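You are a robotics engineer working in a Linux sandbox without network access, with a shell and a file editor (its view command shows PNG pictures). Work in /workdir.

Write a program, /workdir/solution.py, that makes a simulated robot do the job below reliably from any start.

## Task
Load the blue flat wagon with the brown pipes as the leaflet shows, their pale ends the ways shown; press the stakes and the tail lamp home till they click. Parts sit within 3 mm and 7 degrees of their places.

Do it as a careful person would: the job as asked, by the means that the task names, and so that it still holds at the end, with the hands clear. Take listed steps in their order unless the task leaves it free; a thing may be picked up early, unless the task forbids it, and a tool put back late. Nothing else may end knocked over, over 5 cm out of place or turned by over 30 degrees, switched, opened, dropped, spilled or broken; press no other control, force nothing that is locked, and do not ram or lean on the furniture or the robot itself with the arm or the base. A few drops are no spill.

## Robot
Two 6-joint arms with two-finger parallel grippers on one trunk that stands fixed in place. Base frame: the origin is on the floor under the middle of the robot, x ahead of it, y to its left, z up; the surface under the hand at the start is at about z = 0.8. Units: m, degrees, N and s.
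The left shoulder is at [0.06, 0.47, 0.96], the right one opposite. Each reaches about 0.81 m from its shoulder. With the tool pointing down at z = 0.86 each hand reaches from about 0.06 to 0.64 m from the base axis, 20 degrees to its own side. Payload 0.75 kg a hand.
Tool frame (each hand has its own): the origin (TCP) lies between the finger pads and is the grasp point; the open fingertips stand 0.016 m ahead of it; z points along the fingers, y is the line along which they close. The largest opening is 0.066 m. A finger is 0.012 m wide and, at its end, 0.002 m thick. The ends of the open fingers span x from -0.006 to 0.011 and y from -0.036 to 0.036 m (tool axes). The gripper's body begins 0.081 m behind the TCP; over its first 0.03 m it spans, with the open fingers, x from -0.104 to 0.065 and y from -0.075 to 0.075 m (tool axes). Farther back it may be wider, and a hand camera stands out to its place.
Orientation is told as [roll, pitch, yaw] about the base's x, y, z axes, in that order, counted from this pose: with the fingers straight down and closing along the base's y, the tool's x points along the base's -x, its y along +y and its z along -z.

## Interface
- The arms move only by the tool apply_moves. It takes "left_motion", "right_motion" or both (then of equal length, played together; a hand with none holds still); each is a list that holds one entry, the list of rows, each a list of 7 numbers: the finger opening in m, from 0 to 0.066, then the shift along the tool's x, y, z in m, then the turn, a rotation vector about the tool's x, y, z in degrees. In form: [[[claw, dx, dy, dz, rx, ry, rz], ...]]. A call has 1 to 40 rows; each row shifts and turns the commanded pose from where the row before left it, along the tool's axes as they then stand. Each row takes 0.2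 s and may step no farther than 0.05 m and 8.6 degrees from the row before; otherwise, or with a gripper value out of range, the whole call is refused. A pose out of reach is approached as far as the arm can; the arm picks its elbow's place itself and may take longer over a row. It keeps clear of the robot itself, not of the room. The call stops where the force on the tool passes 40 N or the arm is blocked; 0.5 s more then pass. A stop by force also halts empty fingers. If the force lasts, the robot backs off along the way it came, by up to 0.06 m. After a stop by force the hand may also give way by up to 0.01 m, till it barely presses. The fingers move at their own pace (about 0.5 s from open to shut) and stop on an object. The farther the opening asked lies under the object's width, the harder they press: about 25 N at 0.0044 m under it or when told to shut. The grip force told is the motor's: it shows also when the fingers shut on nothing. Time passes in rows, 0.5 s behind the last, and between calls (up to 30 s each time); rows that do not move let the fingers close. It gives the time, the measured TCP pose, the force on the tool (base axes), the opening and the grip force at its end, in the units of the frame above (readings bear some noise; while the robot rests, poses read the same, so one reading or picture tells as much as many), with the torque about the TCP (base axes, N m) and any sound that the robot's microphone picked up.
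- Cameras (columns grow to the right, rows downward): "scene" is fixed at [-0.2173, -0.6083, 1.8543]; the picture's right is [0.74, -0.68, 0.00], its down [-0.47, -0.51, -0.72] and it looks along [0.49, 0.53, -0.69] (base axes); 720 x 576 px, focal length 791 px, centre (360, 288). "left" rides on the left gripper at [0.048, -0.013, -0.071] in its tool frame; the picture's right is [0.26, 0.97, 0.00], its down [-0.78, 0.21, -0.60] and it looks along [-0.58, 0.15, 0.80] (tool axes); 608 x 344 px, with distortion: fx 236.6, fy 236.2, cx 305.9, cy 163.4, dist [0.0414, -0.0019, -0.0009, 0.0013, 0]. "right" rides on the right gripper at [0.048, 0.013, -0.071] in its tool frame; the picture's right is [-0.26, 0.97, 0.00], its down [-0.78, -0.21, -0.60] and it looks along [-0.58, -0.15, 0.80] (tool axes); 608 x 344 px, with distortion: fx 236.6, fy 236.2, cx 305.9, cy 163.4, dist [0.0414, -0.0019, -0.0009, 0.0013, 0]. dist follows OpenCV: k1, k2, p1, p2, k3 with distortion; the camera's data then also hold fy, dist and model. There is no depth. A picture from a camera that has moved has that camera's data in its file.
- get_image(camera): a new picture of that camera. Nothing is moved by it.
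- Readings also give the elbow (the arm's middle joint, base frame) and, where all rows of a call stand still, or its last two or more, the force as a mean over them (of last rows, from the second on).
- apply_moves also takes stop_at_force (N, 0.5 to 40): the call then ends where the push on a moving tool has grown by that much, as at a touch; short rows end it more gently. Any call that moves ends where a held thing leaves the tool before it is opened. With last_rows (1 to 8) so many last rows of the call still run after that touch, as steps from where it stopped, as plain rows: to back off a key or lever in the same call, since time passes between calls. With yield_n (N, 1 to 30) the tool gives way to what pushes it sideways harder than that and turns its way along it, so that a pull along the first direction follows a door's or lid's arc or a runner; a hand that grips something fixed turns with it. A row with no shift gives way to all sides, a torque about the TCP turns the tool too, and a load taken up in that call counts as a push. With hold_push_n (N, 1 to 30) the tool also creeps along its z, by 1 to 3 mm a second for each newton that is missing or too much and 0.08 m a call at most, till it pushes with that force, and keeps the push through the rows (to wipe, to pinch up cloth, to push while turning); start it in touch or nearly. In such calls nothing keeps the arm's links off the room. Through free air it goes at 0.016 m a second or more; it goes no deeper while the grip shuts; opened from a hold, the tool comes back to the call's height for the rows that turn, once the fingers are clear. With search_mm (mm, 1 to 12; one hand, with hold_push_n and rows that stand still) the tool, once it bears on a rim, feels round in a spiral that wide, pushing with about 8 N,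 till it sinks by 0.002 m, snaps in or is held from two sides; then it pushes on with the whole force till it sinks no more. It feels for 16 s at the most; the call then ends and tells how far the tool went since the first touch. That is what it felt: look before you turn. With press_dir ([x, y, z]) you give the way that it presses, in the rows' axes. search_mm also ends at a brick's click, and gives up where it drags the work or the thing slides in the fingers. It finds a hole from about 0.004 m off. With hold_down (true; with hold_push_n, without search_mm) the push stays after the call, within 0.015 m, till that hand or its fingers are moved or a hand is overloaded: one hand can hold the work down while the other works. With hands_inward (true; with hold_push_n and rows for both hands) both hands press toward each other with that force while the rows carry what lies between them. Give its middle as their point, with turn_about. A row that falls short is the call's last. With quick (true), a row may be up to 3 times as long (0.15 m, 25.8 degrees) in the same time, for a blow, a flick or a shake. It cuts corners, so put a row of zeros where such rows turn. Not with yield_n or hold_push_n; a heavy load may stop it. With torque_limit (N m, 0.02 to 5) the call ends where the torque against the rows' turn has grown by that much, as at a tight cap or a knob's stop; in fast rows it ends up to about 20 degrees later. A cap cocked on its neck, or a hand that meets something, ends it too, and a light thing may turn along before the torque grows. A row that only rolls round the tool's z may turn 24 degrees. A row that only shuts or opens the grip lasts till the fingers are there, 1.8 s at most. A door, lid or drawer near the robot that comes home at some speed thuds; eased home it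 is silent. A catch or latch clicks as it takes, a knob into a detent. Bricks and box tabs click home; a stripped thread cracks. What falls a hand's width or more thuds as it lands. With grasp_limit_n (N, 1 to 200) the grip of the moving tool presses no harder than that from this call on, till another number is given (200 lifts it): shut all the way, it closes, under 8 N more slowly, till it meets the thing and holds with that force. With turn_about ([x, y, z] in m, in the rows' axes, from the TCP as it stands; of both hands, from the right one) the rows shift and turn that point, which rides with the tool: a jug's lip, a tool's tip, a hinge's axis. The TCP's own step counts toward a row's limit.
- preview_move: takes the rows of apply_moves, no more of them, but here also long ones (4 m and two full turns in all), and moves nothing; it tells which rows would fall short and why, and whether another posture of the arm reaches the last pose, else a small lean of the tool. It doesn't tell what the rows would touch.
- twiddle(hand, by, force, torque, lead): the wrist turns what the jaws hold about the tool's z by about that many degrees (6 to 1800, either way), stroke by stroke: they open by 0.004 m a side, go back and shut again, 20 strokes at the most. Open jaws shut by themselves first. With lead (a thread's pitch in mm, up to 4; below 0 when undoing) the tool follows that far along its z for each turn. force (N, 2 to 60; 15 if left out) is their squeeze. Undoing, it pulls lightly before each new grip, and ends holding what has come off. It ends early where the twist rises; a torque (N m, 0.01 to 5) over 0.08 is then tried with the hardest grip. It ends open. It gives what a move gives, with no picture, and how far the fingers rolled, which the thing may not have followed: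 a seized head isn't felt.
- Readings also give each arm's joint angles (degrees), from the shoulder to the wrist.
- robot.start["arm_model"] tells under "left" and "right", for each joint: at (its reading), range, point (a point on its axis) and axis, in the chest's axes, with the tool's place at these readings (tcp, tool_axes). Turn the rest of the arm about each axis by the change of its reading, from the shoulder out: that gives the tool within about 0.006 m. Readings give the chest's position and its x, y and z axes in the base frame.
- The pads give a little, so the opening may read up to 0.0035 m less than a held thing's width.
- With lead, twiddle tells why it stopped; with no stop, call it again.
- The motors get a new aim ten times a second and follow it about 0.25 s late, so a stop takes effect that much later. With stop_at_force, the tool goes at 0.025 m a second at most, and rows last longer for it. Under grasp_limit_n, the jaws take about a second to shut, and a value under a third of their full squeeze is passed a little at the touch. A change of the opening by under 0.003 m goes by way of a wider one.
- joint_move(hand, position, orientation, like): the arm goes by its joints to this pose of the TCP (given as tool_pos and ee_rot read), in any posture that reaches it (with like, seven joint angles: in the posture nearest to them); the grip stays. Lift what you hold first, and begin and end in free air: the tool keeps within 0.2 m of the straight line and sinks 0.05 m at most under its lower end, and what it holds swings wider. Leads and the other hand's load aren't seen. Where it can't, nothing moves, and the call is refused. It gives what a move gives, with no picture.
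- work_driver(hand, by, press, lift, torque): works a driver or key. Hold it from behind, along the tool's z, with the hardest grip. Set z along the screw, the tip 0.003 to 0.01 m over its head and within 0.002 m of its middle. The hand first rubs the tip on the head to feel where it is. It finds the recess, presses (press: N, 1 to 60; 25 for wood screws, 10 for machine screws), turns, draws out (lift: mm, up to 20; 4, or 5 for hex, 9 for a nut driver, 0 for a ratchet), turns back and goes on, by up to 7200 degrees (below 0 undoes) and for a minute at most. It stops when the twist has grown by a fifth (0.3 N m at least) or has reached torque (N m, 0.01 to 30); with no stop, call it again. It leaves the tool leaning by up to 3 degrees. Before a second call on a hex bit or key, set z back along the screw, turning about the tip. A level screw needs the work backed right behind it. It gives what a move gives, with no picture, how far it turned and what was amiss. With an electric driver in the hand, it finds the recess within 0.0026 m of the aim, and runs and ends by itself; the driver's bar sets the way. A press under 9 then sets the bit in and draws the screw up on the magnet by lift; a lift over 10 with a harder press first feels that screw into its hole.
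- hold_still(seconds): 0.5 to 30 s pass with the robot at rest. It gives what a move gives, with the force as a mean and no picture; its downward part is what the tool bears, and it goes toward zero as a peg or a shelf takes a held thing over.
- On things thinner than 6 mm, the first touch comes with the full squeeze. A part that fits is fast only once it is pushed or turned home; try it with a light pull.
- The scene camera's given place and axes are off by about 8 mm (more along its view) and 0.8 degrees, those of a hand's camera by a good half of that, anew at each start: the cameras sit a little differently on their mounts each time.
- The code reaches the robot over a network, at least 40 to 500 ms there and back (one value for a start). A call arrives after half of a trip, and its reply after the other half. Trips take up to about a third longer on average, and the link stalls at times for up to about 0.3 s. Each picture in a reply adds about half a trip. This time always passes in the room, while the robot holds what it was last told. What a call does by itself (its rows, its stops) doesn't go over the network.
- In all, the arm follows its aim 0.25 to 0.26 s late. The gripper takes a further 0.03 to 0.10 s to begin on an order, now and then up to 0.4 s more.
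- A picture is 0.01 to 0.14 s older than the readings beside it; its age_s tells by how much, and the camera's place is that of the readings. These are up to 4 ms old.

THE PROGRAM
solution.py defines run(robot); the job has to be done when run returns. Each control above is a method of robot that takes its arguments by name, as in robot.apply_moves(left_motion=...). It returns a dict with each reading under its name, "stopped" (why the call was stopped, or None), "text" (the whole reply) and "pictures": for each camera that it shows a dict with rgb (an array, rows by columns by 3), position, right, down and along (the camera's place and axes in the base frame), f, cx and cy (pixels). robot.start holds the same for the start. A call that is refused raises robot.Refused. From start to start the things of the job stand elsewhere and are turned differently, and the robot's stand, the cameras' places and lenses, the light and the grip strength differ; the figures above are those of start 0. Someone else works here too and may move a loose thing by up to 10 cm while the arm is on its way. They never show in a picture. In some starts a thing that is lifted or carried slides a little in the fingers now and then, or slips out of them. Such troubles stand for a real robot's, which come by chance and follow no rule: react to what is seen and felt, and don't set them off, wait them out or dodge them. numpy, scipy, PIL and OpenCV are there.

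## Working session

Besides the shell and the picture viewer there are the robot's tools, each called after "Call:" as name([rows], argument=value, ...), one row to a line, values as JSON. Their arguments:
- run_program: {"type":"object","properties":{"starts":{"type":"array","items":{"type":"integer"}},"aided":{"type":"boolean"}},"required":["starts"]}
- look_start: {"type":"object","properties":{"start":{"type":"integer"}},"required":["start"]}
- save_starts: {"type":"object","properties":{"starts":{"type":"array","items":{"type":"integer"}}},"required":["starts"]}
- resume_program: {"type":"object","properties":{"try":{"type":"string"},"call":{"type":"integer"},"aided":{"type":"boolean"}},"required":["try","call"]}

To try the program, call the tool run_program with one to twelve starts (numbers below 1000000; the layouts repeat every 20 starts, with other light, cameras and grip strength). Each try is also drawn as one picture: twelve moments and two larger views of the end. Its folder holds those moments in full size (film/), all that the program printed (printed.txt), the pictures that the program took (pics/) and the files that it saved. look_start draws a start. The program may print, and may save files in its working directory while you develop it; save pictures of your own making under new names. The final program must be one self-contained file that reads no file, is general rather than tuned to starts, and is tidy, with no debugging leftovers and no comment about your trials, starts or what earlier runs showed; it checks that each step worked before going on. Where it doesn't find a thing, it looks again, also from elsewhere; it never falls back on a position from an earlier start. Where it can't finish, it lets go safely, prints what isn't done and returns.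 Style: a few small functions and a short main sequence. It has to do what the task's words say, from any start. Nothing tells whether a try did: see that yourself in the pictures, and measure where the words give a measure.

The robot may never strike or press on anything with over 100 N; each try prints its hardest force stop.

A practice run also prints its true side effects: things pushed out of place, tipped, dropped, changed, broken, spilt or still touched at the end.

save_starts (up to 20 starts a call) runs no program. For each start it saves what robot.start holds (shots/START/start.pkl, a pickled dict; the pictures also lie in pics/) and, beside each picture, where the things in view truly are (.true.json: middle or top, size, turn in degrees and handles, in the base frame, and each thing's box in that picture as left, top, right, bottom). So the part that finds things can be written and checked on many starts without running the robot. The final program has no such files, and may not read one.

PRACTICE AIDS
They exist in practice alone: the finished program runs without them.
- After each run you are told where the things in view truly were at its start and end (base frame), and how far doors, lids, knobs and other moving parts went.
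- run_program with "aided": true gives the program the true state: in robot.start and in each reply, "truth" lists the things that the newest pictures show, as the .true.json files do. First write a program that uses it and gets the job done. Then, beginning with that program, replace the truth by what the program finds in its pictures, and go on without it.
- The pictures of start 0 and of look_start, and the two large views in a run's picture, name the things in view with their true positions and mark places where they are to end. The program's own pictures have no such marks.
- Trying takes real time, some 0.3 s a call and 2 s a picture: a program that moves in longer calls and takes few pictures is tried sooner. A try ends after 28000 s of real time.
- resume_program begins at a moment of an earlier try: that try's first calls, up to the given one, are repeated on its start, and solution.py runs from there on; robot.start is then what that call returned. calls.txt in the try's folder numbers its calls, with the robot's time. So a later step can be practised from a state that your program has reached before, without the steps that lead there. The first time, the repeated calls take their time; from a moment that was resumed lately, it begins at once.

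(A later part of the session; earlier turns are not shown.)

```bash
cd /workdir; wc -l src/*; cat dev/lg.sh; ls runs | tail -15
```

```text
  122 src/a_geometry.py
  172 src/b_vision.py
  263 src/c_arm.py
   83 src/d_scene.py
  316 src/e_parts.py
  163 src/f_motion.py
   72 src/g_bench.py
  226 src/h_plan.py
  332 src/i_handle.py
  160 src/j_main.py
   32 src/x_dev.py
 1941 total
#!/bin/bash
# lg.sh run [from] [to]: compact log
awk -v a=${2:-0} -v b=${3:-99999} '$1>=a && $1<=b' /workdir/runs/$1/log.txt | grep -Ev "${X:- (view|wagon|calibrated|search|fingers|settled|lifted) }" | sed -E "s/apply_moves \{'heard': '([a-z ]*)'\}.*/\1/; s/([0-9]\.[0-9])0\b/\1/g; s/\.0\b//g; s/\b0\././g; s/ None//; s/^([0-9]+) [0-9]+ /\1 /" | cut -c1-${W:-150}
033_start68
034_start69
035_start86
036_start126
036_start127
036_start129
036_start130
036_start132
036_start133
036_start134
036_start135
036_start136
036_start137
036_start138
036_start139
```

```bash
cd /workdir; cat src/j_main.py src/i_handle.py
```

```text
# ---------------------------------------------------------------- the job

def is_in_line(part, home):
    """Whether a part lies at its place on the wagon, or only too far along it."""
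    offset = abs(part.pose - home.pose)
    return home.is_on_wagon() and offset[0, 3] < 4 and offset[2, 3] < 6 and offset[:3, 0].max() < 0.12


def is_fast(move):
    """Whether a stake or the lamp has clicked home."""
    return move.arm.has_clicked and move.target.kind in (STAKE, LAMP) and move.target.is_on_wagon()


def carry(bench, move):
    """Makes a move; after a mishap the hand is freed first."""
    arm, move.arm.has_clicked = move.arm, False
    bench.make_room(arm)
    if not move.target.is_on_wagon():
        check_spot(bench, move)
    try:
        take(bench, move)
        if move.part.kind is PIPE and is_in_line(move.part, move.target):
            slide(arm, (move.target.pose - move.part.pose)[1, 3])
            release(arm, move.target)
        else:
            lift(arm, move.part, bench.solids())
            note("lifted", arm.width, arm.force)  # DBG
            put(bench, arm, move.target)
        arm.failed_holds.clear()
    except Setback:
        free_hand(bench, move)
        raise


def put_back(bench, arm, source):
    """Puts the load back where it came from, or else somewhere on the board."""
    with contextlib.suppress(Setback):
        if is_holding(arm, source.kind):
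            glide(arm, shift(z=Part(source.kind, arm.tool() @ arm.load.pose).rise()) @ arm.tool())
    for place in [source] + layovers(source, bench.solids() + bench.clutter):
        with contextlib.suppress(Setback):
            if arm.load and is_holding(arm, source.kind):
                put(bench, arm, place)
    if arm.load and is_holding(arm, source.kind):
        let_go(bench, arm)


def free_hand(bench, move):
    """After a mishap, puts down what the hand still holds and opens it."""
    arm = move.arm
    arm.failed_holds.append(move.hold)
    with contextlib.suppress(Setback):
        if arm.load and not is_fast(move):
            put_back(bench, arm, move.part)
    if arm.opening == 0:
        release(arm, move.part)


def hemmed_in(bench, steps):
    """The loose parts that would be hard to take once the wagon is loaded."""
    load = [solid for step in steps for solid in step.solids()]
    return [part for part in bench.loose if part.kind is not STAKE
            and least_effort(bench, part, bench.solids(part) + load) > AWKWARD / 2]


def clear_away(bench, steps):
    """Moves parts that the load would hem in into the open."""
    staying = []
    for _ in range(16):
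        part = next((part for part in hemmed_in(bench, steps) if part not in staying), None)
        if not part:
            break
        staying.append(part)
        last = max(index for index, step in enumerate(steps) if step.kind is part.kind)
        with contextlib.suppress(Setback):
            move = plan(bench, [part], steps[last], steps[:last])
            if move.target is not steps[last]:
                staying.remove(part)
                make_move(bench, move)


def is_home(part, home, tolerance):
    return is_in_line(part, home) and abs(part.pose - home.pose)[1, 3] < (tolerance if part.kind is PIPE else 4)


def take_stock(bench, arm, place, is_likely=True):
    """Notes how a part lies that was let go at a place, or else searches for it."""
    missing = bench.missing(place.kind)
    can_be_told = place.roll() < TIPPED and not (place.kind is LAMP and place.is_on_wagon())
    part = inspect(bench, arm, place) if can_be_told else None
    if part and part.kind is PIPE and is_in_line(part, place):
        part.pose = shift(y=(part.pose - place.pose)[1, 3]) @ place.pose
    if part:
        return bench.loose.append(part)
    bench.find_missing(place.pose[:3, 3])
    if is_likely and place.is_on_wagon() and bench.missing(place.kind) == missing:
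        print(f"A {place.kind.name} that was put on the wagon shows neither there nor anywhere else.")
        bench.loose.append(Part(place.kind, place.pose))


def make_move(bench, move):
    """Makes a move and finds out how things lie after it."""
    arm, target, went_well = move.arm, move.target, True
    try:
        carry(bench, move)
    except Setback as setback:
        report(setback)
        went_well = False
    is_near = norm((arm.tool() - target.pose)[:2, 3]) < 90
    if is_fast(move):
        bench.loaded.append(target)
    elif went_well or is_near and target.is_on_wagon() and bench.missing(target.kind):
        take_stock(bench, arm, target, went_well)
    else:
        bench.find_missing(arm.tool()[:3, 3])


def bring_home(bench, home, tolerance=1.4):
    """Brings a part to its place on the wagon, however many moves that takes."""
    for attempt in range(14):
        for part in [part for part in bench.loose if part.kind is home.kind and part.kind in (PIPE, SADDLE)]:
            if is_home(part, home, min(tolerance + 0.2 * attempt, 2.6)):
                bench.loose.remove(part)
                bench.loaded.append(home)
        if home in bench.loaded:
            return
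        if bench.missing(home.kind):
            bench.find_missing(home.pose[:3, 3])
        parts = [part for part in bench.loose if part.kind is home.kind]
        if not parts:
            raise Setback(f"no {home.kind.name} is to be found")
        top = max(parts, key=lambda part: part.pose[2, 3])
        make_move(bench, plan(bench, [top] if top.pose[2, 3] > top.kind.rests[0][2, 3] + 6 else parts, home))
    raise Setback(f"a {home.kind.name} could not be put in place")


def recheck(bench, home):
    """Looks whether a pipe still lies at its place, and if not moves it back."""
    bench.loaded.remove(home)
    take_stock(bench, bench.right, home)
    bring_home(bench, home, 2.2)


def run(robot):
    robot = Spy(robot)  # DBG
    bench, steps = Bench(robot), leaflet()
    try:
        bench.get_bearings()
        clear_away(bench, steps)
        for home in steps:
            bring_home(bench, home)
        for home in steps[-3:-1]:
            recheck(bench, home)
    except (Setback, robot.Refused) as problem:
        left_over = ", ".join(step.kind.name for step in steps if step not in bench.loaded)
        print(f"Not finished: {problem}. Still to go on the wagon: {left_over}.")
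    with contextlib.suppress(Setback, robot.Refused):
        bench.make_room()
    print(round(robot.t), robot.n, round(time.process_time()))  # DBG

# ---------------------------------------------------------------- taking and placing

IN_PADS, GENTLE = np.array([1, 0, 1, 0, 1, 0]), 6


def glide(arm, *tools, step=4.0, touching=False):
    """Takes the tool through poses along straight lines."""
    legs = [straight(arm, start, end, step) for start, end in zip((arm.tool(), *tools), tools)]
    arm.follow(np.vstack(legs), touching)


def is_holding(arm, kind):
    return kind.width - 4.5 < arm.width < kind.width + 7 and arm.opening == 0


def clearest_view(arm, part, options, solids):
    """The picture that shows most of a part; an option is a posture, an opening and a cost."""
    view = copy.deepcopy(arm.last_view)

    def worth(option):
        view.q, view.width, cost = option
        arm.locate(view)
        return part.edges(view, solids, np.eye(4))[1] - cost

    if not options:
        raise Setback(f"the {part.kind.name} cannot be looked at")
    q, opening, _ = max(options, key=worth)
    travel(arm, q, solids + part.solids())
    arm.grip(opening)
    return arm.look()


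def near_views(arm, move, solids):
    """Ways to look at a part from near the place where the fingers go in."""
    options = []
    for opening, back, rise in itertools.product((WIDE_OPEN, move.opening), (90, 60, 32), (0, 35, 80)):
        q = arm.solve(shift(z=rise) @ move.source @ inv(move.hold) @ shift(z=-back))
        if not np.isnan(q[0]) and min(clearance(arm, q, solids, width) for width in (opening, arm.opening)) > 5:
            options.append((q, opening, 0.004 * (rise + abs(back - 80))))
    return options


def far_views(arm, part, solids):
    q, tilt = viewpoints(arm, part.pose[:3, 3], (150, 190, 230), solids)
    return [(q[k], arm.opening, tilt[k] / 200 + norm(q[k] - arm.q) / 600) for k in CHANCE.permutation(len(q))[:120]]


def look_closely(move, part, solids):
    """Fits a part that is about to be taken; where much of it is hidden, from two sides."""
    arm, spread, everything = move.arm, (2.5, 2.5, 0.7, 0.7, 0.7, 2.5), solids + part.solids()
    views = [clearest_view(arm, part, near_views(arm, move, everything) or far_views(arm, part, everything), solids)]
    fit = fit_resting(views, part, spread, solids)
    if fit.seen < 0.6 and part.kind is SADDLE:
        note("first", (fit.pose - part.pose)[:3, 3], fit.share, fit.seen)  # DBG
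        with contextlib.suppress(Setback):
            views.append(clearest_view(arm, part, far_views(arm, part, everything), solids))
            fit = fit_resting(views, part, spread, solids)
    note("before", part.kind.name, (fit.pose - part.pose)[:3, 3], fit.share, fit.seen)  # DBG
    note("overlay", views[-1].number, part.kind.name, fit.pose, None)  # DBG
    return fit


def take(bench, move):
    """Looks at the part from close by and grips it."""
    arm, kind, solids = move.arm, move.part.kind, bench.solids(move.part)
    part = Part(kind, move.source)
    fit = look_closely(move, part, solids)
    if fit.share < 0.4 and not part.is_on_wagon():
        bench.loose.remove(move.part)
        raise Setback(f"the {kind.name} is not where it was")
    part.pose = move.part.pose = fit.pose
    if part.pose[:3, 0] @ move.source[:3, 0] < 0:
        raise Setback("the pipe lies the other way round")
    tool = part.pose @ inv(move.hold)
    arm.grip(move.opening)
    travel(arm, arm.solve(tool @ shift(z=-APPROACH)), solids + part.solids(), 8)
    bench.loose.remove(move.part)
    if not close_on(arm, tool, GENTLE if move.is_askew else FULL_SQUEEZE) or not is_holding(arm, kind):
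        release(arm, part)
        raise Setback(f"the fingers did not get the {kind.name}")
    offset = untwist(inv(arm.tool() @ PADS) @ part.pose @ inv(move.hold) @ PADS)
    arm.hold = squared(kind, PADS @ twist([offset * IN_PADS]) @ inv(PADS) @ move.hold)[0]
    arm.load, arm.unturned = Part(kind, arm.hold), Part(kind, inv(arm.tool()) @ part.pose)
    if kind is PIPE:
        arm.grip(0)


def close_on(arm, tool, squeeze):
    """Brings the pads to their place and shuts them, unless something is in the way."""
    glide(arm, tool @ shift(z=-26), tool @ shift(z=-1.5))
    aim = tool
    for attempt, (enough, too_far) in enumerate(((1.2, np.inf), (1.2, 8), (1.4, 7), (1.8, 6), (2.5, 5), (3.5, 3.5))):
        left = ((tool - arm.tool()) @ PADS)[:3, 3]
        if norm(left) <= enough:
            break
        if norm(left) > too_far:
            note("blocked", left, arm.force)  # DBG
            return False
        aim = shift(*0.5 * (attempt > 0) * np.clip(left, -2.5, 2.5)) @ aim
        glide(arm, aim, touching=attempt > 0 or norm(left) > 3)
    arm.grip(0, squeeze)
    note("gripped", arm.width, attempt, (arm.tool() @ PADS - tool @ PADS)[:3, 3], arm.force)  # DBG
    return True


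def lift(arm, part, solids):
    """Lifts the load clear; from the board it is first drawn away from what it could catch on."""
    tool, balls, things = arm.tool(), arm.load_balls(), [solid for solid in solids if solid not in GROUND]
    gap = (distance(moved(shift(z=(8, 24, 40)) @ tool, balls[:, :3]), things) - balls[:, 3]).min()
    if gap > 9 or part.is_on_wagon() or part.is_standing():
        return glide(arm, shift(z=part.rise()) @ tool, step=6)
    pads = shift(*(tool @ PADS)[:3, 3])
    changes = np.linspace(0, 1, 1200)[:, None] * (18, 22, 0, 0, 0, 16) * CHANCE.normal(size=(1200, 6))
    tools = np.stack([shift(z=height) @ pads @ twist(share * changes) @ inv(pads) @ tool
                      for share, height in ((0.2, 5), (0.6, 7), (1, 8), (1, 22), (1, 36), (1, 50))], 1)
    q = arm.solve(tools)
    usable = ~np.isnan(q).any((1, 2)) | ~changes.any(1)
    changes, tools, (centres, radii) = changes[usable], tools[usable], arm.body(np.nan_to_num(q[usable]), arm.width)
    hand_gaps = (distance(centres, solids, 60.0) - radii).min(2)
    load_gaps = (distance(moved(tools, balls[:, :3]), things) - balls[:, 3]).min(2)
    costs = (np.exp(1 - hand_gaps / 2).sum(1) + np.exp(1.5 - load_gaps / 3.5) @ (0, 0.1, 0.3, 1, 1, 1)
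             + norm(changes) / 40)
    note("way out", changes[costs.argmin()], costs.min(), costs[0], hand_gaps[costs.argmin()], load_gaps[costs.argmin()])  # DBG
    best = costs.argmin()
    if load_gaps[best, 3:].min() < 1:
        glide(arm, shift(z=-7) @ tools[best, 2], step=3, touching=True)
        release(arm, part)
        raise Setback(f"the {part.kind.name} could only be drawn aside")
    glide(arm, *tools[best, [0, 2, 5]], step=3, touching=True)


def release(arm, part):
    """Takes the pressure off, opens the fingers and backs away."""
    arm.follow(arm.q[None], touching=True)
    arm.grip(max(part.opening(), arm.width + 6))
    arm.load = None
    path = straight(arm, arm.tool(), arm.tool() @ shift(z=-APPROACH))
    arm.follow(np.vstack([arm.q, path[~np.isnan(path[:, 0])]]))


def see_load(arm, view, solids):
    """Fits the load's pose in the fingers, allowing that it may have slid."""
    kind, tool = arm.load.kind, arm.tool(view.q)
    arm.locate(view, [arm.side])

    def fit_from(along, across, turn, spread):
        pose = tool @ PADS @ spin("y", turn) @ inv(PADS) @ arm.hold @ shift(along, 0, across)
        return fit_part([view], Part(kind, pose), tool @ PADS, spread, solids)

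    fit = fit_from(0, 0, 0, (1, 0.3, 1, 0.4, 0.4 if kind is LAMP else 1.5, 0.4))
    slides = list(itertools.product((0, -7, 7), (0, -6, 6), (0, -10, 10)))
    if fit.share < 0.45:
        slides += itertools.product((-39, -31, -23, -15, 15, 23, 31, 39), [0], (0, -10, 10))
    slid = max((fit_from(*slide, (3, 0.3, 3, 0.4, 6, 0.4)) for slide in slides), key=lambda fit: fit.merit + fit.support)
    show = lambda f: untwist(inv(PADS) @ inv(tool) @ f.pose @ inv(arm.hold) @ PADS)[::2]  # DBG
    note("inhand", show(fit), fit.share, fit.support, fit.merit, "slid", show(slid), slid.share, slid.support, slid.merit)  # DBG
    if min(slid.merit - fit.merit, slid.support - fit.support) > 6 and slid.share > 0.36:
        fit, arm.hold = slid, inv(tool) @ slid.pose
    arm.load.pose, arm.unturned = inv(tool) @ fit.pose, None
    arm.locate(view)
    return Part(kind, fit.pose)


def see_wagon(bench, view, solids):
    """Where the wagon seems to be in a picture that also shows further solids."""
    stakes = [other for other in bench.loaded if other.kind is STAKE]
    fit = fit_wagon(view, bench.solids() + solids, (1, 1, 1, 0.3, 0.3, 0.3), blurs=FINE, stakes=stakes)
    note("local", untwist(fit.pose), fit.support, fit.share)  # DBG
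    return fit.pose


def fitting(bench, arm, target):
    """The target, turned as suits the way that the load sits in the fingers."""
    (cost,), (pose,) = reach_costs(arm, target, bench.solids(), arm.load.pose[None], 2.5, 0.4 * JOINT_RESERVE)
    if cost >= OUT_OF_REACH:
        raise Setback(f"the {target.kind.name} does not sit right in the fingers")
    return Part(target.kind, pose)


def sight(bench, arm, target):
    """Sees the load in the fingers; returns the pose that a target seems to have from here."""
    if not is_holding(arm, arm.load.kind):
        raise Setback(f"the {arm.load.kind.name} has slipped out of the fingers")
    view, hold = arm.look(), arm.hold
    held = see_load(arm, view, bench.solids())
    if arm.hold is not hold:
        fitting(bench, arm, target)
    wagon = see_wagon(bench, view, held.solids())
    note("overlay", view.number, held.kind.name, held.pose, wagon)  # DBG
    return wagon @ target.pose


def miss(arm, goal):
    """How far the load is from a pose, with the height taken at its higher end."""
    ends = arm.load.kind.balls[[0, -1], :3]
    offsets = moved(arm.tool() @ arm.load.pose, ends) - moved(goal, ends)
    return np.r_[offsets[:, :2].mean(0), offsets[:, 2].max()]


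def lower(arm, goal, *heights, step=2.0, touching=True):
    glide(arm, *[shift(z=height) @ goal @ inv(arm.load.pose) for height in heights], step=step, touching=touching)
    note("lower", heights, miss(arm, goal), arm.force)  # DBG
    return miss(arm, goal)


def rub(arm, goal, height):
    """Rubs the load in small circles over what it has caught on, so that it drops in where it can."""
    radii, angles = np.linspace(0.6, 1.8, 36), np.linspace(0, 1080, 36)
    offsets = shift(*(radii[:, None] * spin("z", angles)[:, :3, 0] + height * Z).T)
    arm.follow(arm.solve(offsets @ goal @ inv(arm.load.pose)), touching=True)
    return lower(arm, goal, height)


def feed_in(arm, aim, gate, seat):
    """Lowers the load past the height where it meets a hole or a pin, trying a little aside where it catches.

    `aim` sights the pose it is to get; `seat` takes it the rest of the way and tells whether it is home.
    """
    goal, left = aim(), np.zeros(3)
    for attempt in range(12):
        lower(arm, goal, gate + 7, step=3, touching=False)
        x, y, yaw = CHANCE.normal(size=3) * np.clip(0.25 * (attempt - 1), 0, 0.8) - np.clip(left, -2, 2) * (0.5, 0.5, 0)
        goal = aim()
        goal = shift(*goal[:3, 3] + (x, y, 0)) @ spin("z", 0.5 * yaw) @ shift(*-goal[:3, 3]) @ goal
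        left = lower(arm, goal, gate + 4, gate - 8, step=1.2)
        height = left[2]
        if height > gate - 3.5 and attempt > 1 and arm.load.kind is not STAKE:
            height = rub(arm, goal, gate - 8)[2]
        if height < gate - 3.5 and seat(arm, goal):
            return
    raise Setback(f"the {arm.load.kind.name} does not go in")


def set_down(arm, goal):
    return lower(arm, goal, 3, -2)[2] < 4


def press_home(arm, goal):
    for height in (-1, -4, -7, -11):
        if not arm.has_clicked and miss(arm, goal)[2] < 7.5:
            lower(arm, goal, height)
    return arm.has_clicked


def slide(arm, length):
    """Moves a pipe along its grooves until the readings show that it has gone that far."""
    goal = aim = shift(y=length, z=0.7) @ arm.tool()
    for attempt in range(5):
        left = ((goal - arm.tool()) @ PADS)[1, 3]
        if abs(left) < 0.5:
            break
        aim = shift(y=np.clip(left, -1.5, 1.5) * (attempt > 0)) @ aim
        glide(arm, aim, step=1.5, touching=True)
        note("slide", length, ((goal - arm.tool()) @ PADS)[:3, 3], arm.force)  # DBG


def lay_pipe(bench, arm, target):
    lower(arm, sight(bench, arm, target), 20, step=3, touching=False)
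    goal = sight(bench, arm, target)
    if lower(arm, goal, 6)[2] < 9:
        lower(arm, goal, -0.5)
    if miss(arm, goal)[2] > 17:
        raise Setback("the pipe does not go in")
    slide(arm, -miss(arm, goal)[1])


def put(bench, arm, target):
    """Puts the load down and lets go of it."""
    target, arm.has_clicked = fitting(bench, arm, target), False
    travel(arm, arm.solve(shift(z=target.rise()) @ target.pose @ inv(arm.load.pose)), bench.solids())
    if not target.is_on_wagon():
        lower(arm, target.pose, 10, -0.5)
    elif target.kind is PIPE:
        lay_pipe(bench, arm, target)
    elif target.kind is SADDLE:
        feed_in(arm, lambda: sight(bench, arm, target), STAKE_TOP + 4 - target.pose[2, 3], set_down)
    else:
        feed_in(arm, lambda: sight(bench, arm, target), SOCKET_TOP - DECK - 0.5, press_home)
    release(arm, target)


def let_go(bench, arm):
    """Lets go of the load just above a free place on the board, however it sits in the fingers."""
    balls = np.vstack([arm.load_balls(), (3.5, 0, 10, 7)])
    spots = [spot.pose[:2, 3] for spot in layovers(Part(SADDLE, np.eye(4)), bench.solids() + bench.clutter)] or [(-130, -30)]
    tools = shift(*np.transpose(spots), 1 + (balls[:, 2] + balls[:, 3]).max())[:, None] @ headings(PIPE)[::6] @ spin("y", 180)
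    tools = tools.reshape(-1, 4, 4)
    q = arm.solve(tools, JOINT_RESERVE)
    gaps = clearance(arm, np.nan_to_num(q), [solid for solid in bench.solids() if solid not in GROUND])
    tool = tools[np.where(np.isnan(q[:, 0]), -np.inf, gaps).argmax()]
    travel(arm, arm.solve(shift(z=30) @ tool), bench.solids())
    glide(arm, tool, touching=True)
    release(arm, arm.load)


def check_spot(bench, move):
    """Makes sure that nothing has come to lie where a part is to be put down on the board."""
    arm, spot = move.arm, move.target
    colours = ColourMap(look_at(arm, spot.pose[:3, 3], (190, 230), bench.solids()), arm.tint, bench.solids())
    points = moved(spot.pose, spot.kind.skin)
    names = ["brown", "yellow", "red"] + ["wood"] * int(distance(points, GROUND[1:]).min() > 5)
    points = points[distance(points, move.part.solids()) > 25]
    covered = sum(evidence([colours], name, points) for name in names) > 0.5
    note("spot", covered.sum(), len(points))  # DBG
    if covered.sum() > 8:
        bench.clutter += spot.solids()
        bench.loose = [part for part in bench.loose if norm((part.pose - spot.pose)[:3, 3]) > 160]
        raise Setback(f"something lies where the {spot.kind.name} was to be put down")


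def inspect(bench, arm, target):
    """A part as a steep picture shows it, or None if neither arm sees it at its place."""
    is_pipe = target.kind is PIPE
    point, lengths = moved(target.pose, 50 * is_pipe * X[None])[0], (150, 190)

    def effort(viewer):
        return steepest_viewpoint(viewer, point, lengths, bench.solids() + target.solids())[0] + 8 * (viewer is not arm)

    for viewer in sorted(bench.arms, key=effort):
        with contextlib.suppress(Setback):
            bench.make_room(viewer, target.solids())
            view = look_at(viewer, point, lengths, bench.solids() + target.solids())
            held = Part(STAKE, viewer.tool() @ viewer.load.pose).solids() if viewer.load else []
            wagon = see_wagon(bench, view, target.solids() + held)
            solids = [solid.at(wagon) for solid in bench.solids()] + held
            fit = fit_resting([view], Part(target.kind, wagon @ target.pose), (2, 2.5, 1, 1, 1, 2), solids, range(-24, 25, 6))
            note("inspect", viewer.name, target.kind.name, (inv(wagon) @ fit.pose - target.pose)[:3, 3], (inv(wagon) @ fit.pose - target.pose)[:3, 0] * 57, fit.share, fit.seen)  # DBG
            note("overlay", view.number, target.kind.name, fit.pose, wagon)  # DBG
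            if fit.share > 0.35 and fit.seen > 0.25:
                return Part(target.kind, inv(wagon) @ fit.pose)
    return None
```

```bash
cd /workdir; cat src/g_bench.py src/h_plan.py
```

```text
# ---------------------------------------------------------------- knowing where the parts are

LOOKOUTS = [(-125, -70), (-125, 60), (-135, 200), (-135, 340), (80, 30), (80, -80), (-115, -226), (25, -226)]
FURTHER_LOOKOUTS = [(0, -60), (0, 60), (-140, 470), (-70, -130), (90, -180), (-60, 150), (70, 110), (-50, -300), (70, -290)]
UNSEEN_PARTS = box((-200, 110), (-320, 560), (0, 82))


class Bench:
    """The two arms, and the parts as far as they are known."""

    def __init__(self, robot):
        self.left, self.right = self.arms = Arm(robot, "left"), Arm(robot, "right")
        self.loose, self.loaded, self.clutter = [], [], []

    def missing(self, kind):
        held = [arm.load for arm in self.arms if arm.load]
        return kind.count - sum(part.kind is kind for part in self.loose + self.loaded + held)

    def solids(self, without=None):
        parts = [part for part in self.loose + self.loaded if part is not without]
        return FIXTURES + WAGON + [solid for part in parts for solid in part.solids()]

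    def make_room(self, arm=None, further_solids=()):
        """Draws back all arms but one."""
        for other in self.arms:
            if other is not arm:
                rest(other, self.solids() + list(further_solids))

    def look_at(self, spots, length):
        """Colour maps of spots on the board, each from the arm on its side."""
        maps = []
        for x, y in sorted(spots, key=lambda spot: spot[1] < -150):
            arm = self.right if y < -150 else self.left
            self.make_room(arm)
            with contextlib.suppress(Setback):
                view = look_at(arm, (x, y, DECK * (x == 0)), length, self.solids() + [UNSEEN_PARTS])
                maps.append(ColourMap(view, arm.tint, self.solids()))
        return maps

    def search(self, maps, may_have_fallen):
        """Adds the missing parts that the pictures show."""
        known = np.vstack([(*PIN, DECK, 8), *[part.balls() for part in self.loose + self.loaded]])
        for colours in maps:
            colours.erase(known[:, :3], known[:, 3])
        for kind in filter(self.missing, KINDS if maps else ()):
            self.loose += search_parts(maps, kind, self.missing(kind), self.solids(), may_have_fallen)

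    def find_missing(self, near, may_have_fallen=True):
        """Looks for missing parts, first around a point, then all over the board and from closer by."""
        spots, maps = sorted(LOOKOUTS + FURTHER_LOOKOUTS, key=lambda spot: norm(spot - near[:2])), []
        for length, some in itertools.product((230, 175), (spots[:4], spots[4:9], spots[9:])):
            if any(map(self.missing, KINDS)):
                maps += self.look_at(some, length)
                self.search(maps, may_have_fallen)

    def get_bearings(self):
        """Each arm finds the wagon, learns its own errors and looks over its side of the board."""
        for arm in self.arms:
            arm.take_command()
        maps = []
        for arm, other, count in ((self.left, self.right, 8), (self.right, self.left, 6)):
            rest(other, self.solids() + [UNSEEN_PARTS] if other.sightings else [])
            views = calibrate(arm, find_wagon(arm, other), self.solids() + [UNSEEN_PARTS], count)
            for view in views:
                arm.locate(view)
            arm.tint = board_tint(views)
            maps += [ColourMap(view, arm.tint, self.solids()) for view in views]
            maps += self.look_at([spot for spot in LOOKOUTS if (spot[1] < -150) == (arm is self.right)], 230)
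        self.search(maps, False)
        self.find_missing(np.array((-130, 400)), False)


# ---------------------------------------------------------------- choosing how to hold a part

OUT_OF_REACH, AWKWARD = 1e3, 12.0
JOINT_RESERVE = np.array([3, 4, 7, 3, 4, 4])
APPROACH, TIPPED = 32, 40
CHANCE = np.random.default_rng(0)


def tip_hidden(arm, holds):
    """By how many degrees a stake's lower end is outside the part of the picture that the fingers leave clear."""
    x, _, z = (moved(holds, -36 * X[None])[:, 0] - arm.mount[:3, 3]).T
    return np.clip(abs(np.degrees(np.arctan2(-x, z)) - 13) - 7, 0, 12)


def mishap_costs(arm, holds):
    """Holds like those that have just failed are avoided."""
    return sum(0.5 + 1.5 * (norm(untwist(inv(hold) @ holds)) < 15) for hold in arm.failed_holds)


def hold_costs(arm, kind):
    """What speaks against each hold: the part off balance, hard to see or near the palm."""
    palm = arm.balls[arm.balls[:, 4] == 0]
    gap = (distance(moved(inv(kind.holds), palm[:, :3]), kind.solids, 60.0) - palm[:, 3]).min(1)
    pads = (inv(kind.holds) @ PADS)[:, :3, 3]
    costs = OUT_OF_REACH * (gap < 4) + 0.03 * abs(pads[:, 0]) + 0.3 * abs(pads[:, 2])
    if kind is STAKE:
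        costs += 0.5 * tip_hidden(arm, kind.holds) + 4 * (arm.name == "right")
    if kind is PIPE:
        costs += 3 * np.maximum(-kind.holds[:, 2, 0] * np.sign(kind.holds[:, 0, 0]) - 0.3, 0)
    return costs + mishap_costs(arm, kind.holds)


def tool_costs(arm, tools, openings, rise, solids, leeway=0.0, reserve=JOINT_RESERVE):
    """How awkward it is to have the tool at each pose, and on its way there and back."""
    tilt = np.degrees(np.arccos(np.clip(-tools[..., 2, 2], -1, 1)))
    costs, usable, crowding = np.square(tilt / 45), tilt < 70, np.zeros(tilt.shape)
    doubt = np.clip(np.r_[10 - arm.balls[:, 2], np.full(11, 200)] / 30, 0, 8)
    for stage, tool in enumerate([tools, shift(z=rise) @ tools, tools @ shift(z=-15), tools @ shift(z=-APPROACH)]):
        q = arm.solve(tool[usable], reserve)
        usable[usable] = reached = ~np.isnan(q[:, 0])
        q = q[reached]
        centres, radii = arm.body(q, np.broadcast_to(openings, tilt.shape)[usable])
        gaps = distance(centres, solids, 60.0) - radii - doubt
        strain = np.square(np.maximum(60 - q[:, 2], 0) / 15) + np.square(np.maximum(30 - q[:, 4], 0) / 12)
        costs[usable] += (strain + np.square(q[:, 3] / 70) + np.square(q[:, 5] / 150)) / 2 * (stage < 2)
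        crowding[usable] = np.maximum(crowding[usable], np.exp(-np.minimum(gaps, 20) / 2).sum(1) / 2)
        usable[usable] = gaps.min(1) > 0.3 - leeway
    return np.where(usable, costs + crowding, OUT_OF_REACH)


def reach_costs(arm, part, solids, holds, *slack):
    """For each hold, how awkward it is to have a part at its place, and its best pose there."""
    poses = part.pose @ part.kind.turns
    costs = tool_costs(arm, poses[:, None] @ inv(holds), part.opening(), part.rise(), solids, *slack)
    return costs.min(0), poses[costs.argmin(0)]


def reaches(arms, part, solids):
    return [reach_costs(arm, part, solids, part.kind.holds) for arm in arms]


@dataclass(eq=False)
class Move:
    """One arm takes a part, which it thinks of as being at `source`, and puts it at `target`."""
    cost: float
    arm: Arm
    part: Part
    hold: np.ndarray
    source: np.ndarray
    target: Part
    opening: float
    is_askew: bool = False


def best_move(arms, part, picks, target, places):
    moves = []
    for arm, (pick, sources), (place, _) in zip(arms, picks, places):
        costs = pick + place + hold_costs(arm, part.kind)
        best = costs.argmin()
        moves.append(Move(costs[best], arm, part, part.kind.holds[best], sources[best], target, part.opening()))
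    return min(moves, key=lambda move: move.cost)


def layovers(part, solids, count=8):
    """Free places where a part can be put down and taken up anew."""
    kind, is_lying = part.kind, not part.is_standing()
    x, y, yaw = combinations(range(-170, -84, 14), [*range(-120, 71, 14), 420, 500], range(0, 360, 30))
    fitting = {STAKE: is_lying & (yaw < 180), PIPE: yaw == 90, SADDLE: yaw < 180, LAMP: is_lying | (yaw == 0)}[kind]
    poses = shift(x, y) @ spin("z", yaw) @ kind.rests[-1]
    if kind is LAMP:
        poses[yaw == 0] = (shift(x, y) @ kind.rests[0])[yaw == 0]
    poses = poses[fitting]
    if kind is PIPE:
        poses = np.concatenate([shift(*np.transpose(CRADLES), 16) @ spin("z", 90), poses])
    centres = moved(poses, kind.balls[:, :3])
    gaps = (distance(centres, [solid for solid in solids if solid not in GROUND]) - kind.balls[:, 3]).min(1)
    free = (gaps > 10) & (centres[..., 0] - kind.balls[:, 3] > BOARD[0][0]).all(1)
    chosen = []
    for pose in poses[free][np.argsort(-np.minimum(gaps[free], 22), kind="stable")]:
        if all(norm((pose - other)[:3, 3]) + 60 * norm((pose - other)[:3, 0]) > 45 for other in chosen):
            chosen.append(pose)
    return [Part(kind, pose @ turn) for pose in chosen[:count] for turn in HALF_TURN[:1 + (kind is PIPE)]]


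def squared(kind, holds):
    """Holds as they become when the pads shut and turn the part flat to them."""
    across = holds[:, :3, :3] @ np.vstack([kind.turns[:, :3, 1], Z, -Z]).T
    nearest = across[np.arange(len(holds)), :, across[:, 1].argmax(1)]
    turns = unit(np.cross(nearest, Y)) * np.degrees(np.arccos(np.minimum(nearest[:, 1:2], 1)))
    return PADS @ twist(np.c_[0 * turns, turns]) @ inv(PADS) @ holds


def pinch_poses(part, settings):
    place, heading, roll, lean, depth = settings.T
    return (shift(*moved(part.pose, np.outer(place, X)).T) @ spin("z", heading) @ spin("x", roll)
            @ spin("y", 180 + lean) @ shift(-3.6, 0, -depth))


def pinches(part, settings):
    """Tool poses that meet a part askew, the opening that each needs, and how unsure its hold is."""
    tools, roll = pinch_poses(part, settings), settings[:, 2]
    x, y, z = np.moveaxis(moved(inv(tools) @ part.pose, part.kind.skin), -1, 0)
    low, high = finger_section(z)[:2]
    inside = np.minimum(np.minimum(x - low, high - x), 15 - z)
    sides = [(np.where(chosen, y, 20).min(1), np.where(chosen, y, -20).max(1))
             for chosen in (inside > -2, (inside > 2) & (z > -8), (inside > 4) & (z > -8))]
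    width, gripped, well_gripped = np.diff(sides, axis=1)[:, 0]
    tools = tools @ shift(y=np.mean(sides[0], 0))
    tips = moved(tools, np.array([(3.6, 0, 16)]))[:, 0, 2] - 4.8 * abs(tools[:, 2, 0]) - (width / 2 + 4) * abs(tools[:, 2, 1])
    doubts = ((tools[:, :3, 1] @ part.pose[:3, 0] / 0.38) ** 4 + np.square(roll / 20) + np.square(width - gripped) / 6
              + np.square(np.maximum(part.width() - gripped, 0)) + np.clip(part.width() - well_gripped, 0, 4)
              + 4 * np.square(np.maximum(0.7 - tips, 0)))
    return tools, abs(width) + 5, doubts


def dig_out(bench, arm, part, extra):
    """Moves into the open for a part that is hemmed in or fallen, found by trying pinches and varying the best."""
    kind, solids = part.kind, bench.solids(part)
    leeway = 3.5 if part.roll() > TIPPED else 1.5
    grazing = [GROUND[0].at(shift(z=-4)), *solids[1:]]
    settings = (0, 0, 0, 0, 13.5) + (kind.skin[:, 0].max(), 180, 36, 60, 5) * CHANCE.uniform(-1, 1, (600000, 5))
    tools = pinch_poses(part, settings)
    settings = settings[(abs(tools[:, :3, 1] @ part.pose[:3, 0]) < 0.7) & ~np.isnan(arm.solve(tools, JOINT_RESERVE)[:, 0])]
    settings = settings[np.argsort(pinches(part, settings[:20000])[2])[:6000]] if len(settings) else settings
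    for spread in (6, 5, 4, 3, 2, 1.5, 1, 0):
        if not len(settings):
            return []
        tools, openings, doubts = pinches(part, settings)
        holds = inv(tools) @ part.pose
        overhead = distance(moved(tools @ squared(kind, holds), kind.balls[:, :3]) + 38 * Z, solids)
        doubts += (part.roll() > TIPPED) * np.square(np.maximum(15.5 - settings[:, 4], 0))
        costs = (doubts + np.maximum(9 - overhead, 0).sum(1) / 8 + mishap_costs(arm, holds)
                 + tool_costs(arm, tools, openings, part.rise(), grazing, 9))
        best = np.argsort(costs)[:60]
        changes = spread * np.array([0.6, 1.5, 1, 1, 0.3]) * CHANCE.normal(size=(25, len(best), 5))
        settings = np.vstack([settings[best], *(settings[best] + changes)])
    moves = []
    note("pinch", arm.name, costs[best[0]], doubts[best[0]], settings[0], openings[best[0]], np.degrees(np.arcsin(tools[best[0], :3, 1] @ part.pose[:3, 0])), overhead[best[0]].min())  # DBG
    for spot in layovers(part, solids + bench.clutter, 40):
        later = least_effort(bench, spot, solids + extra) + abs(spot.pose[1, 3]) / 300
        for target in tipping(part, spot):
            totals = costs[best] + reach_costs(arm, target, solids, squared(kind, holds[best]), leeway)[0]
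            choice = best[totals.argmin()]
            moves.append(Move(totals.min() + later, arm, part, holds[choice], part.pose, target, openings[choice], True))
    return moves


def tipping(part, spot):
    """How a part is put on a spot: a saddle on its side or back goes on its edge, to fall a quarter turn."""
    if part.roll() < TIPPED:
        return [spot]
    roll, rise = (43, 3) if part.roll() < 135 else (125, 3.5)
    return [Part(SADDLE, shift(z=rise) @ spot.pose @ spin("x", way * roll)) for way in (-1, 1)]


def least_effort(bench, part, solids):
    return min(costs.min() for costs, _ in reaches(bench.arms, part, solids))


def plan(bench, parts, home, coming=()):
    """The first move of the cheapest way to bring one of the parts home, by a layover if need be.

    `coming` are the parts that will be on the wagon by the time this one goes there.
    """
    arms, kind = bench.arms, home.kind
    extra = [solid for part in coming for solid in part.solids()]
    at_home = reaches(arms, home, bench.solids(parts[0] if len(parts) == 1 else None) + extra)
    if kind is LAMP:  # the left hand would have to lean close over the pipes
        at_home[0][0][:] += AWKWARD
    moves = [best_move(arms, part, reaches(arms, part, bench.solids(part) + extra), home, at_home) for part in parts]
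    best = min(moves, key=lambda move: move.cost)
    least = best.cost
    if least > AWKWARD:
        at_parts = [reaches(arms, part, bench.solids(part)) for part in parts]
        solids = bench.solids(parts[0] if len(parts) == 1 else None)
        spots = layovers(min(parts, key=Part.is_standing), solids + bench.clutter, 8 if kind in (PIPE, SADDLE) else 16)
        if kind is PIPE and home.pose[0, 3] > 0 and not coming:
            spots.append(Part(kind, shift(x=-2 * home.pose[0, 3]) @ home.pose))
        for spot in spots:
            at_spot = reaches(arms, spot, solids)
            second = best_move(arms, spot, reaches(arms, spot, solids + extra) if coming else at_spot, home, at_home)
            for part, at_part in zip(parts, at_parts):
                first = best_move(arms, part, at_part, spot, at_spot)
                if first.cost + second.cost + 3 < least:
                    least, best = first.cost + second.cost + 3, first
    if least > 2 * AWKWARD:
        for move in [move for part in parts for arm in arms for move in dig_out(bench, arm, part, extra)]:
            if move.cost + AWKWARD / 3 < least:
                least, best = move.cost + AWKWARD / 3, move
    note("plan", kind.name, best.arm.name, least, best.target is home, (inv(best.hold) @ PADS)[:3, 3], best.source[:3, 3], best.target.pose[:3, 3], inv(best.hold)[:3, 1])  # DBG
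    if least >= OUT_OF_REACH:
        raise Setback(f"no {kind.name} can be brought to its place")
    return best


def leaflet():
    """The parts at their places on the wagon, in the order of the leaflet's steps."""
    steps = [Part(STAKE, shift(x, y, STAKE_TOP - 40) @ UPRIGHT) for x, y in SOCKETS]
    for layer, pale_way in enumerate((-90, 90, -90)):
        height = 67.6 + 26.6 * layer
        steps += [Part(PIPE, shift(x, 0, height) @ spin("z", pale_way)) for x in (19, -19)]
        if layer < 2:
            steps += [Part(SADDLE, shift(0, y, height + 16.5)) for y in (-42, 42)]
    return steps + [Part(LAMP, shift(*PIN, DECK + 13) @ UPRIGHT)]
```

```bash
cd /workdir; cat runs/036_start133/printed.txt | head -60; ls runs/036_start133; wc -l runs/036_start133/log.txt; W=130 dev/lg.sh 036_start133 0 260 | head -120
```

```text
Setback: the fingers did not get the pipe.
Setback: the fingers did not get the pipe.
Setback: the fingers did not get the pipe.
Setback: the fingers did not get the pipe.
Setback: the fingers did not get the pipe.
Setback: the fingers did not get the pipe.
Setback: the stake does not go in.
Setback: the stake does not go in.
Setback: the stake does not go in.
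Setback: the stake does not go in.
Setback: the stake does not go in.
Setback: the stake does not go in.
Setback: the stake does not go in.
Setback: the stake is not where it was.
Setback: the fingers did not get the stake.
Setback: the stake does not go in.
Setback: the stake does not go in.
Setback: the stake does not go in.
Setback: the stake does not go in.
Setback: the stake does not go in.
Not finished: a stake could not be put in place. Still to go on the wagon: stake, stake, stake, stake, pipe, pipe, saddle, saddle, pipe, pipe, saddle, saddle, pipe, pipe, lamp.
3537 1582 243
calls.txt
film
film.png
log.txt
notes.pkl
pics
printed.txt
solution.py
1695 runs/036_start133/log.txt
56 found stake [-141.15 183.35 39.77] [-.01 .01 1] 0 .87 .5 1
56 found stake [-141.84 91.76 40.13] [-0 .01 1] 0 .86 .56 1
56 found stake [-142.02 137.83 40.48] [0 -0 1] 0 .77 .61 1
56 found stake [-141.34 229.09 39.84] [.01 0 1] 0 .71 .38 1
56 found pipe [92.68 -51.37 11.52] [.27 .96 .01] 0 .91 .71 .83
56 found pipe [-21.41 -225.31 16.06] [.01 -1 0] 0 .83 .65 .86
56 found pipe [-163.49 -225.1 15.4] [-0 -1 -0] 0 .81 .68 1
56 found pipe [-115.99 -224.98 15.63] [-0 -1 -0] 0 .75 .66 1
56 found pipe [-68.58 -225.42 15.82] [0 -1 -.01] 0 .71 .66 1
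56 found pipe [87.04 -248.52 10.08] [.82 -.57 -0] 0 .65 .73 .8
56 found saddle [-128.46 -110.78 6.29] [1 0 0] .05 .94 .66 1
56 found saddle [-127.78 -14.97 6.32] [1 0 -0] .05 .91 .59 1
56 found saddle [-88.82 48.09 5.8] [-.92 .39 -0] .02 .87 .65 1
56 found saddle [-152.03 -77.65 6.62] [.99 .16 -0] .06 .83 .66 1
56 found lamp [-132.25 327.52 12.55] [0 -0 1] 0 1.06 .59 1
56 pinch left 15.2 6.2 [69.64 -119.19 28.21 -3.49 19.3] 27.6 -11.63 7.72
56 pinch right 11.36 4.58 [-68.25 -83.11 26.68 38.93 15.03] 29.03 20.31 9.85
56 plan pipe left 21.54 False [71.63 5.63 9.62] [92.68 -51.37 11.52] [-170 420 11.5] [-.2 -.86 .47]
59 spot 0 280
62 before pipe [.51 .34 .29] .7 1
69 blocked [-2.39 -1.15 -6.07] [6.3 -2.4 5.3]
80 found pipe [93.45 -51.79 10.88] [.28 .96 0] 0 .95 .73 1
80 plan saddle left 10.97 False [0 0 6.5] [-88.82 48.09 5.8] [-142 34 6] [-0 1 -0]
82 spot 0 129
85 before saddle [.46 .18 -.3] .72 .99
89 gripped 12.8 0 [.63 1.06 -.73] [2.6 -3.5 6.4]
89 way out [-14.28 3.6 0 0 0 3.63] .76 6.44 [7.83 9.83 10.83 18 18 18] [7.17 9.89 13.91 13.91 13.91 14.48]
92 lower [10 -.5] [1.26 .46 .24] [-.1 -.4 1.5]
97 local [-.12 1.19 .21 .1 -.15 .06] 183.02 .4
97 inspect left saddle [.54 .21 .05] [-0 -.57 -.09] .7 .6
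97 pinch left 14.01 3.98 [72.64 -122.61 29.01 -.56 16.93] 30.02 -14 7.13
97 pinch right 11.21 6.53 [-71.63 -83.71 25.54 36.87 15.04] 26.9 20.49 9.63
97 plan pipe left 20.37 False [73.56 3.09 8.43] [93.45 -51.79 10.88] [-170 420 11.5] [-.24 -.84 .49]
99 spot 0 280
103 before pipe [.19 -.04 .68] .66 1
108 blocked [-1.19 .85 -5.89] [7 -5.3 -.8]
119 found pipe [92.28 -52.05 12.65] [.34 .94 .01] 0 .96 .71 .77
119 pinch left 12.82 3.15 [72.77 -127.25 30.88 2.27 17.61] 28.77 -14.42 5.45
119 pinch right 15.02 6.81 [-69.68 -84.6 25.52 41.76 16.71] 25.79 23.08 7.19
119 plan pipe left 19.12 False [73.59 4.1 8.7] [92.28 -52.05 12.65] [-170 420 11.5] [-.25 -.82 .51]
122 spot 0 280
122 route 3 .19
126 before pipe [.54 .86 .49] .68 1
132 blocked [-1.32 2.17 -5.97] [8.2 -6.5 4.6]
143 found pipe [92 -52.24 12.31] [.39 .92 .01] 0 .95 .73 .76
143 pinch left 14.58 3.48 [68.72 -139.96 29.44 8.8 17.66] 29.9 -23.28 -6.1
143 pinch right 24.79 8.04 [-69.26 -85.73 24.82 42.64 16.85] 28.22 24.5 6.57
143 plan pipe left 20.85 False [69.47 4.78 8.36] [92 -52.24 12.31] [-170 420 11.5] [-.4 -.77 .49]
146 spot 0 280
146 route 3 .13
150 before pipe [.28 .91 .27] .68 1
155 gripped 28.1 1 [.11 .13 -.33] [-7.8 6 .4]
166 found pipe [92.42 -53.13 12.23] [.37 .93 .01] 0 .96 .72 .75
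166 pinch left 16.53 3.59 [70.56 -139.74 29.72 8.33 17.66] 29.85 -23.78 -6.05
166 pinch right 16.61 6.53 [-70.25 -86.9 23.88 43.09 16.17] 25.89 22.84 8.8
166 plan pipe left 22.82 False [71.13 4.21 8.73] [92.42 -53.13 12.23] [-170 420 11.5] [-.4 -.77 .5]
168 spot 0 280
172 before pipe [.14 .65 .32] .67 1
176 blocked [-5.32 -6.44 -2.77] [-3.3 3.3 1.1]
187 found pipe [92.4 -53.21 12.36] [.37 .93 0] 0 .96 .72 .78
187 pinch left 18.05 4.56 [69.43 40.62 -28.33 -12.28 17.32] 31.75 23.86 -6.17
187 pinch right 16.51 6.76 [-69.77 -85.96 24.57 42.55 16.49] 25.82 23.53 7.83
187 plan pipe left 24.02 False [69.31 3.77 8.61] [92.4 -53.21 12.36] [-170 420 11.5] [.4 .78 -.48]
190 spot 0 280
190 route 3 .43
194 before pipe [.22 -.17 .01] .75 .46
203 gripped 0 5 [2.64 .68 -.79] [.7 1.3 6.8]
216 found pipe [141.55 -65.58 9.93] [.06 1 -.01] 0 .88 .59 .76
216 pinch left 1002.5 0 [55.8 -93.25 0 -75.6 16.8] 30.48 .36 14.36
216 pinch right 1000 0 [-66.85 -93.49 .01 70.68 8.6] 26.42 .12 14.62
216 plan pipe left 1003.15 True [0 0 0] [141.55 -65.58 9.93] [-19 0 120.8] [-0 1 -0]
216 plan stake left 3.1 True [0 0 -0] [-142.02 137.83 40.48] [-38 -42 92] [-0 1 0]
219 before stake [1.04 .47 -.73] .71 1
227 gripped 6.5 4 [-1.68 -.18 -1.27] [-2.2 1.8 .7]
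230 inhand [1.26 -1.09 1.05] .66 38.38 20.98 slid [2.13 -1.92 .04] .68 38.99 21.89
230 local [.62 1.39 -1.84 -.08 .03 .31] 52.57 .14
231 lower [18.1] [-1.06 -1.1 18.8] [5.9 -5.8 -.3]
232 inhand [1.29 -.99 1.06] .67 38.64 21.24 slid [2.15 -1.79 .03] .68 39.51 22.11
232 local [.54 1.02 -1.09 -.17 0 .13] 39.77 .11
233 lower [15.1 3.1] [.3 -.5 1.99] [.6 -1.1 1.9]
234 lower [-1] [.42 -.61 1.08] [5.1 -3.7 -.4]
235 lower [-4] [-1.05 -2.93 -3.33] [-2.5 1.3 3.6]
236 lower [-7] [.14 -2.02 -5.84] [5.9 -6.3 -.7]
237 lower [-11] [-.45 -2.5 -7.74] [-.6 -.7 5.4]
238 lower [18.1] [-1 -.74 17.71] [.5 0 -1.9]
239 inhand [1.45 -.95 1.04] .65 38.6 20.9 slid [2.35 -1.8 .04] .68 39.41 22.01
239 local [-1.63 .11 -.49 .16 -.3 -.37] 93.48 .25
240 lower [15.1 3.1] [-.05 -1.02 1.7] [.9 -.9 2.1]
241 lower [-1] [-.89 -.47 -2.38] [-1.9 2.9 1.8]
242 lower [-4] [1.38 -.02 -2.4] [6.1 -6.4 .2]
243 lower [-7] [1.31 -.23 -5.01] [.2 .5 3.9]
244 lower [-11] [1.26 -.8 -6.32] [-.8 1.9 8.8]
245 lower [18.1] [-.93 .19 17.34] [.6 -1.3 -3]
246 inhand [1.31 -1.05 1.43] .67 38.95 21.55 slid [2.16 -1.84 .43] .69 39.33 22.23
246 local [-.52 -.81 -.61 .13 -.15 -.15] 77.6 .21
247 lower [15.1 3.1] [.9 -.3 2.35] [-2.1 .2 3.9]
248 lower [-1] [1.12 -1.1 2.52] [5.2 -4.7 .1]
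249 lower [-4] [1.1 -1.95 1.63] [-2.1 .2 7.8]
250 lower [-7] [1.25 -3.92 .92] [-.5 -.4 12.5]
251 lower [-11] [1.03 -5.09 .31] [0 -3 12.4]
252 lower [18.1] [.65 .27 20.86] [-1.9 1 -2.7]
253 inhand [1.62 -1.71 5.3] .6 34.21 17.11 slid [.76 3.4 4.76] .63 34.81 18.31
253 local [-1.05 .19 -.26 -.04 -.24 -.29] 82.9 .22
254 lower [15.1 3.1] [-1.35 -1.1 1.56] [1.2 .2 1.9]
255 lower [-1] [-.49 -.63 -1.15] [-.2 -.5 2.7]
256 lower [-4] [.48 -1.16 -3.27] [.9 -1.2 3.3]
257 lower [-7] [-.03 -.68 -6.27] [1.4 -1.1 3]
258 lower [-11] [.65 -.87 -7.48] [-1.1 .8 8.4]
259 lower [18.1] [-.88 1.03 15.38] [-.3 -1 -2.6]
260 inhand [1.8 .59 4.21] .61 33.61 17.11 slid [.53 2.29 5.92] .67 36.6 20.1
260 local [-.68 -.78 -1.08 .1 -.18 -.33] 72.39 .2
```

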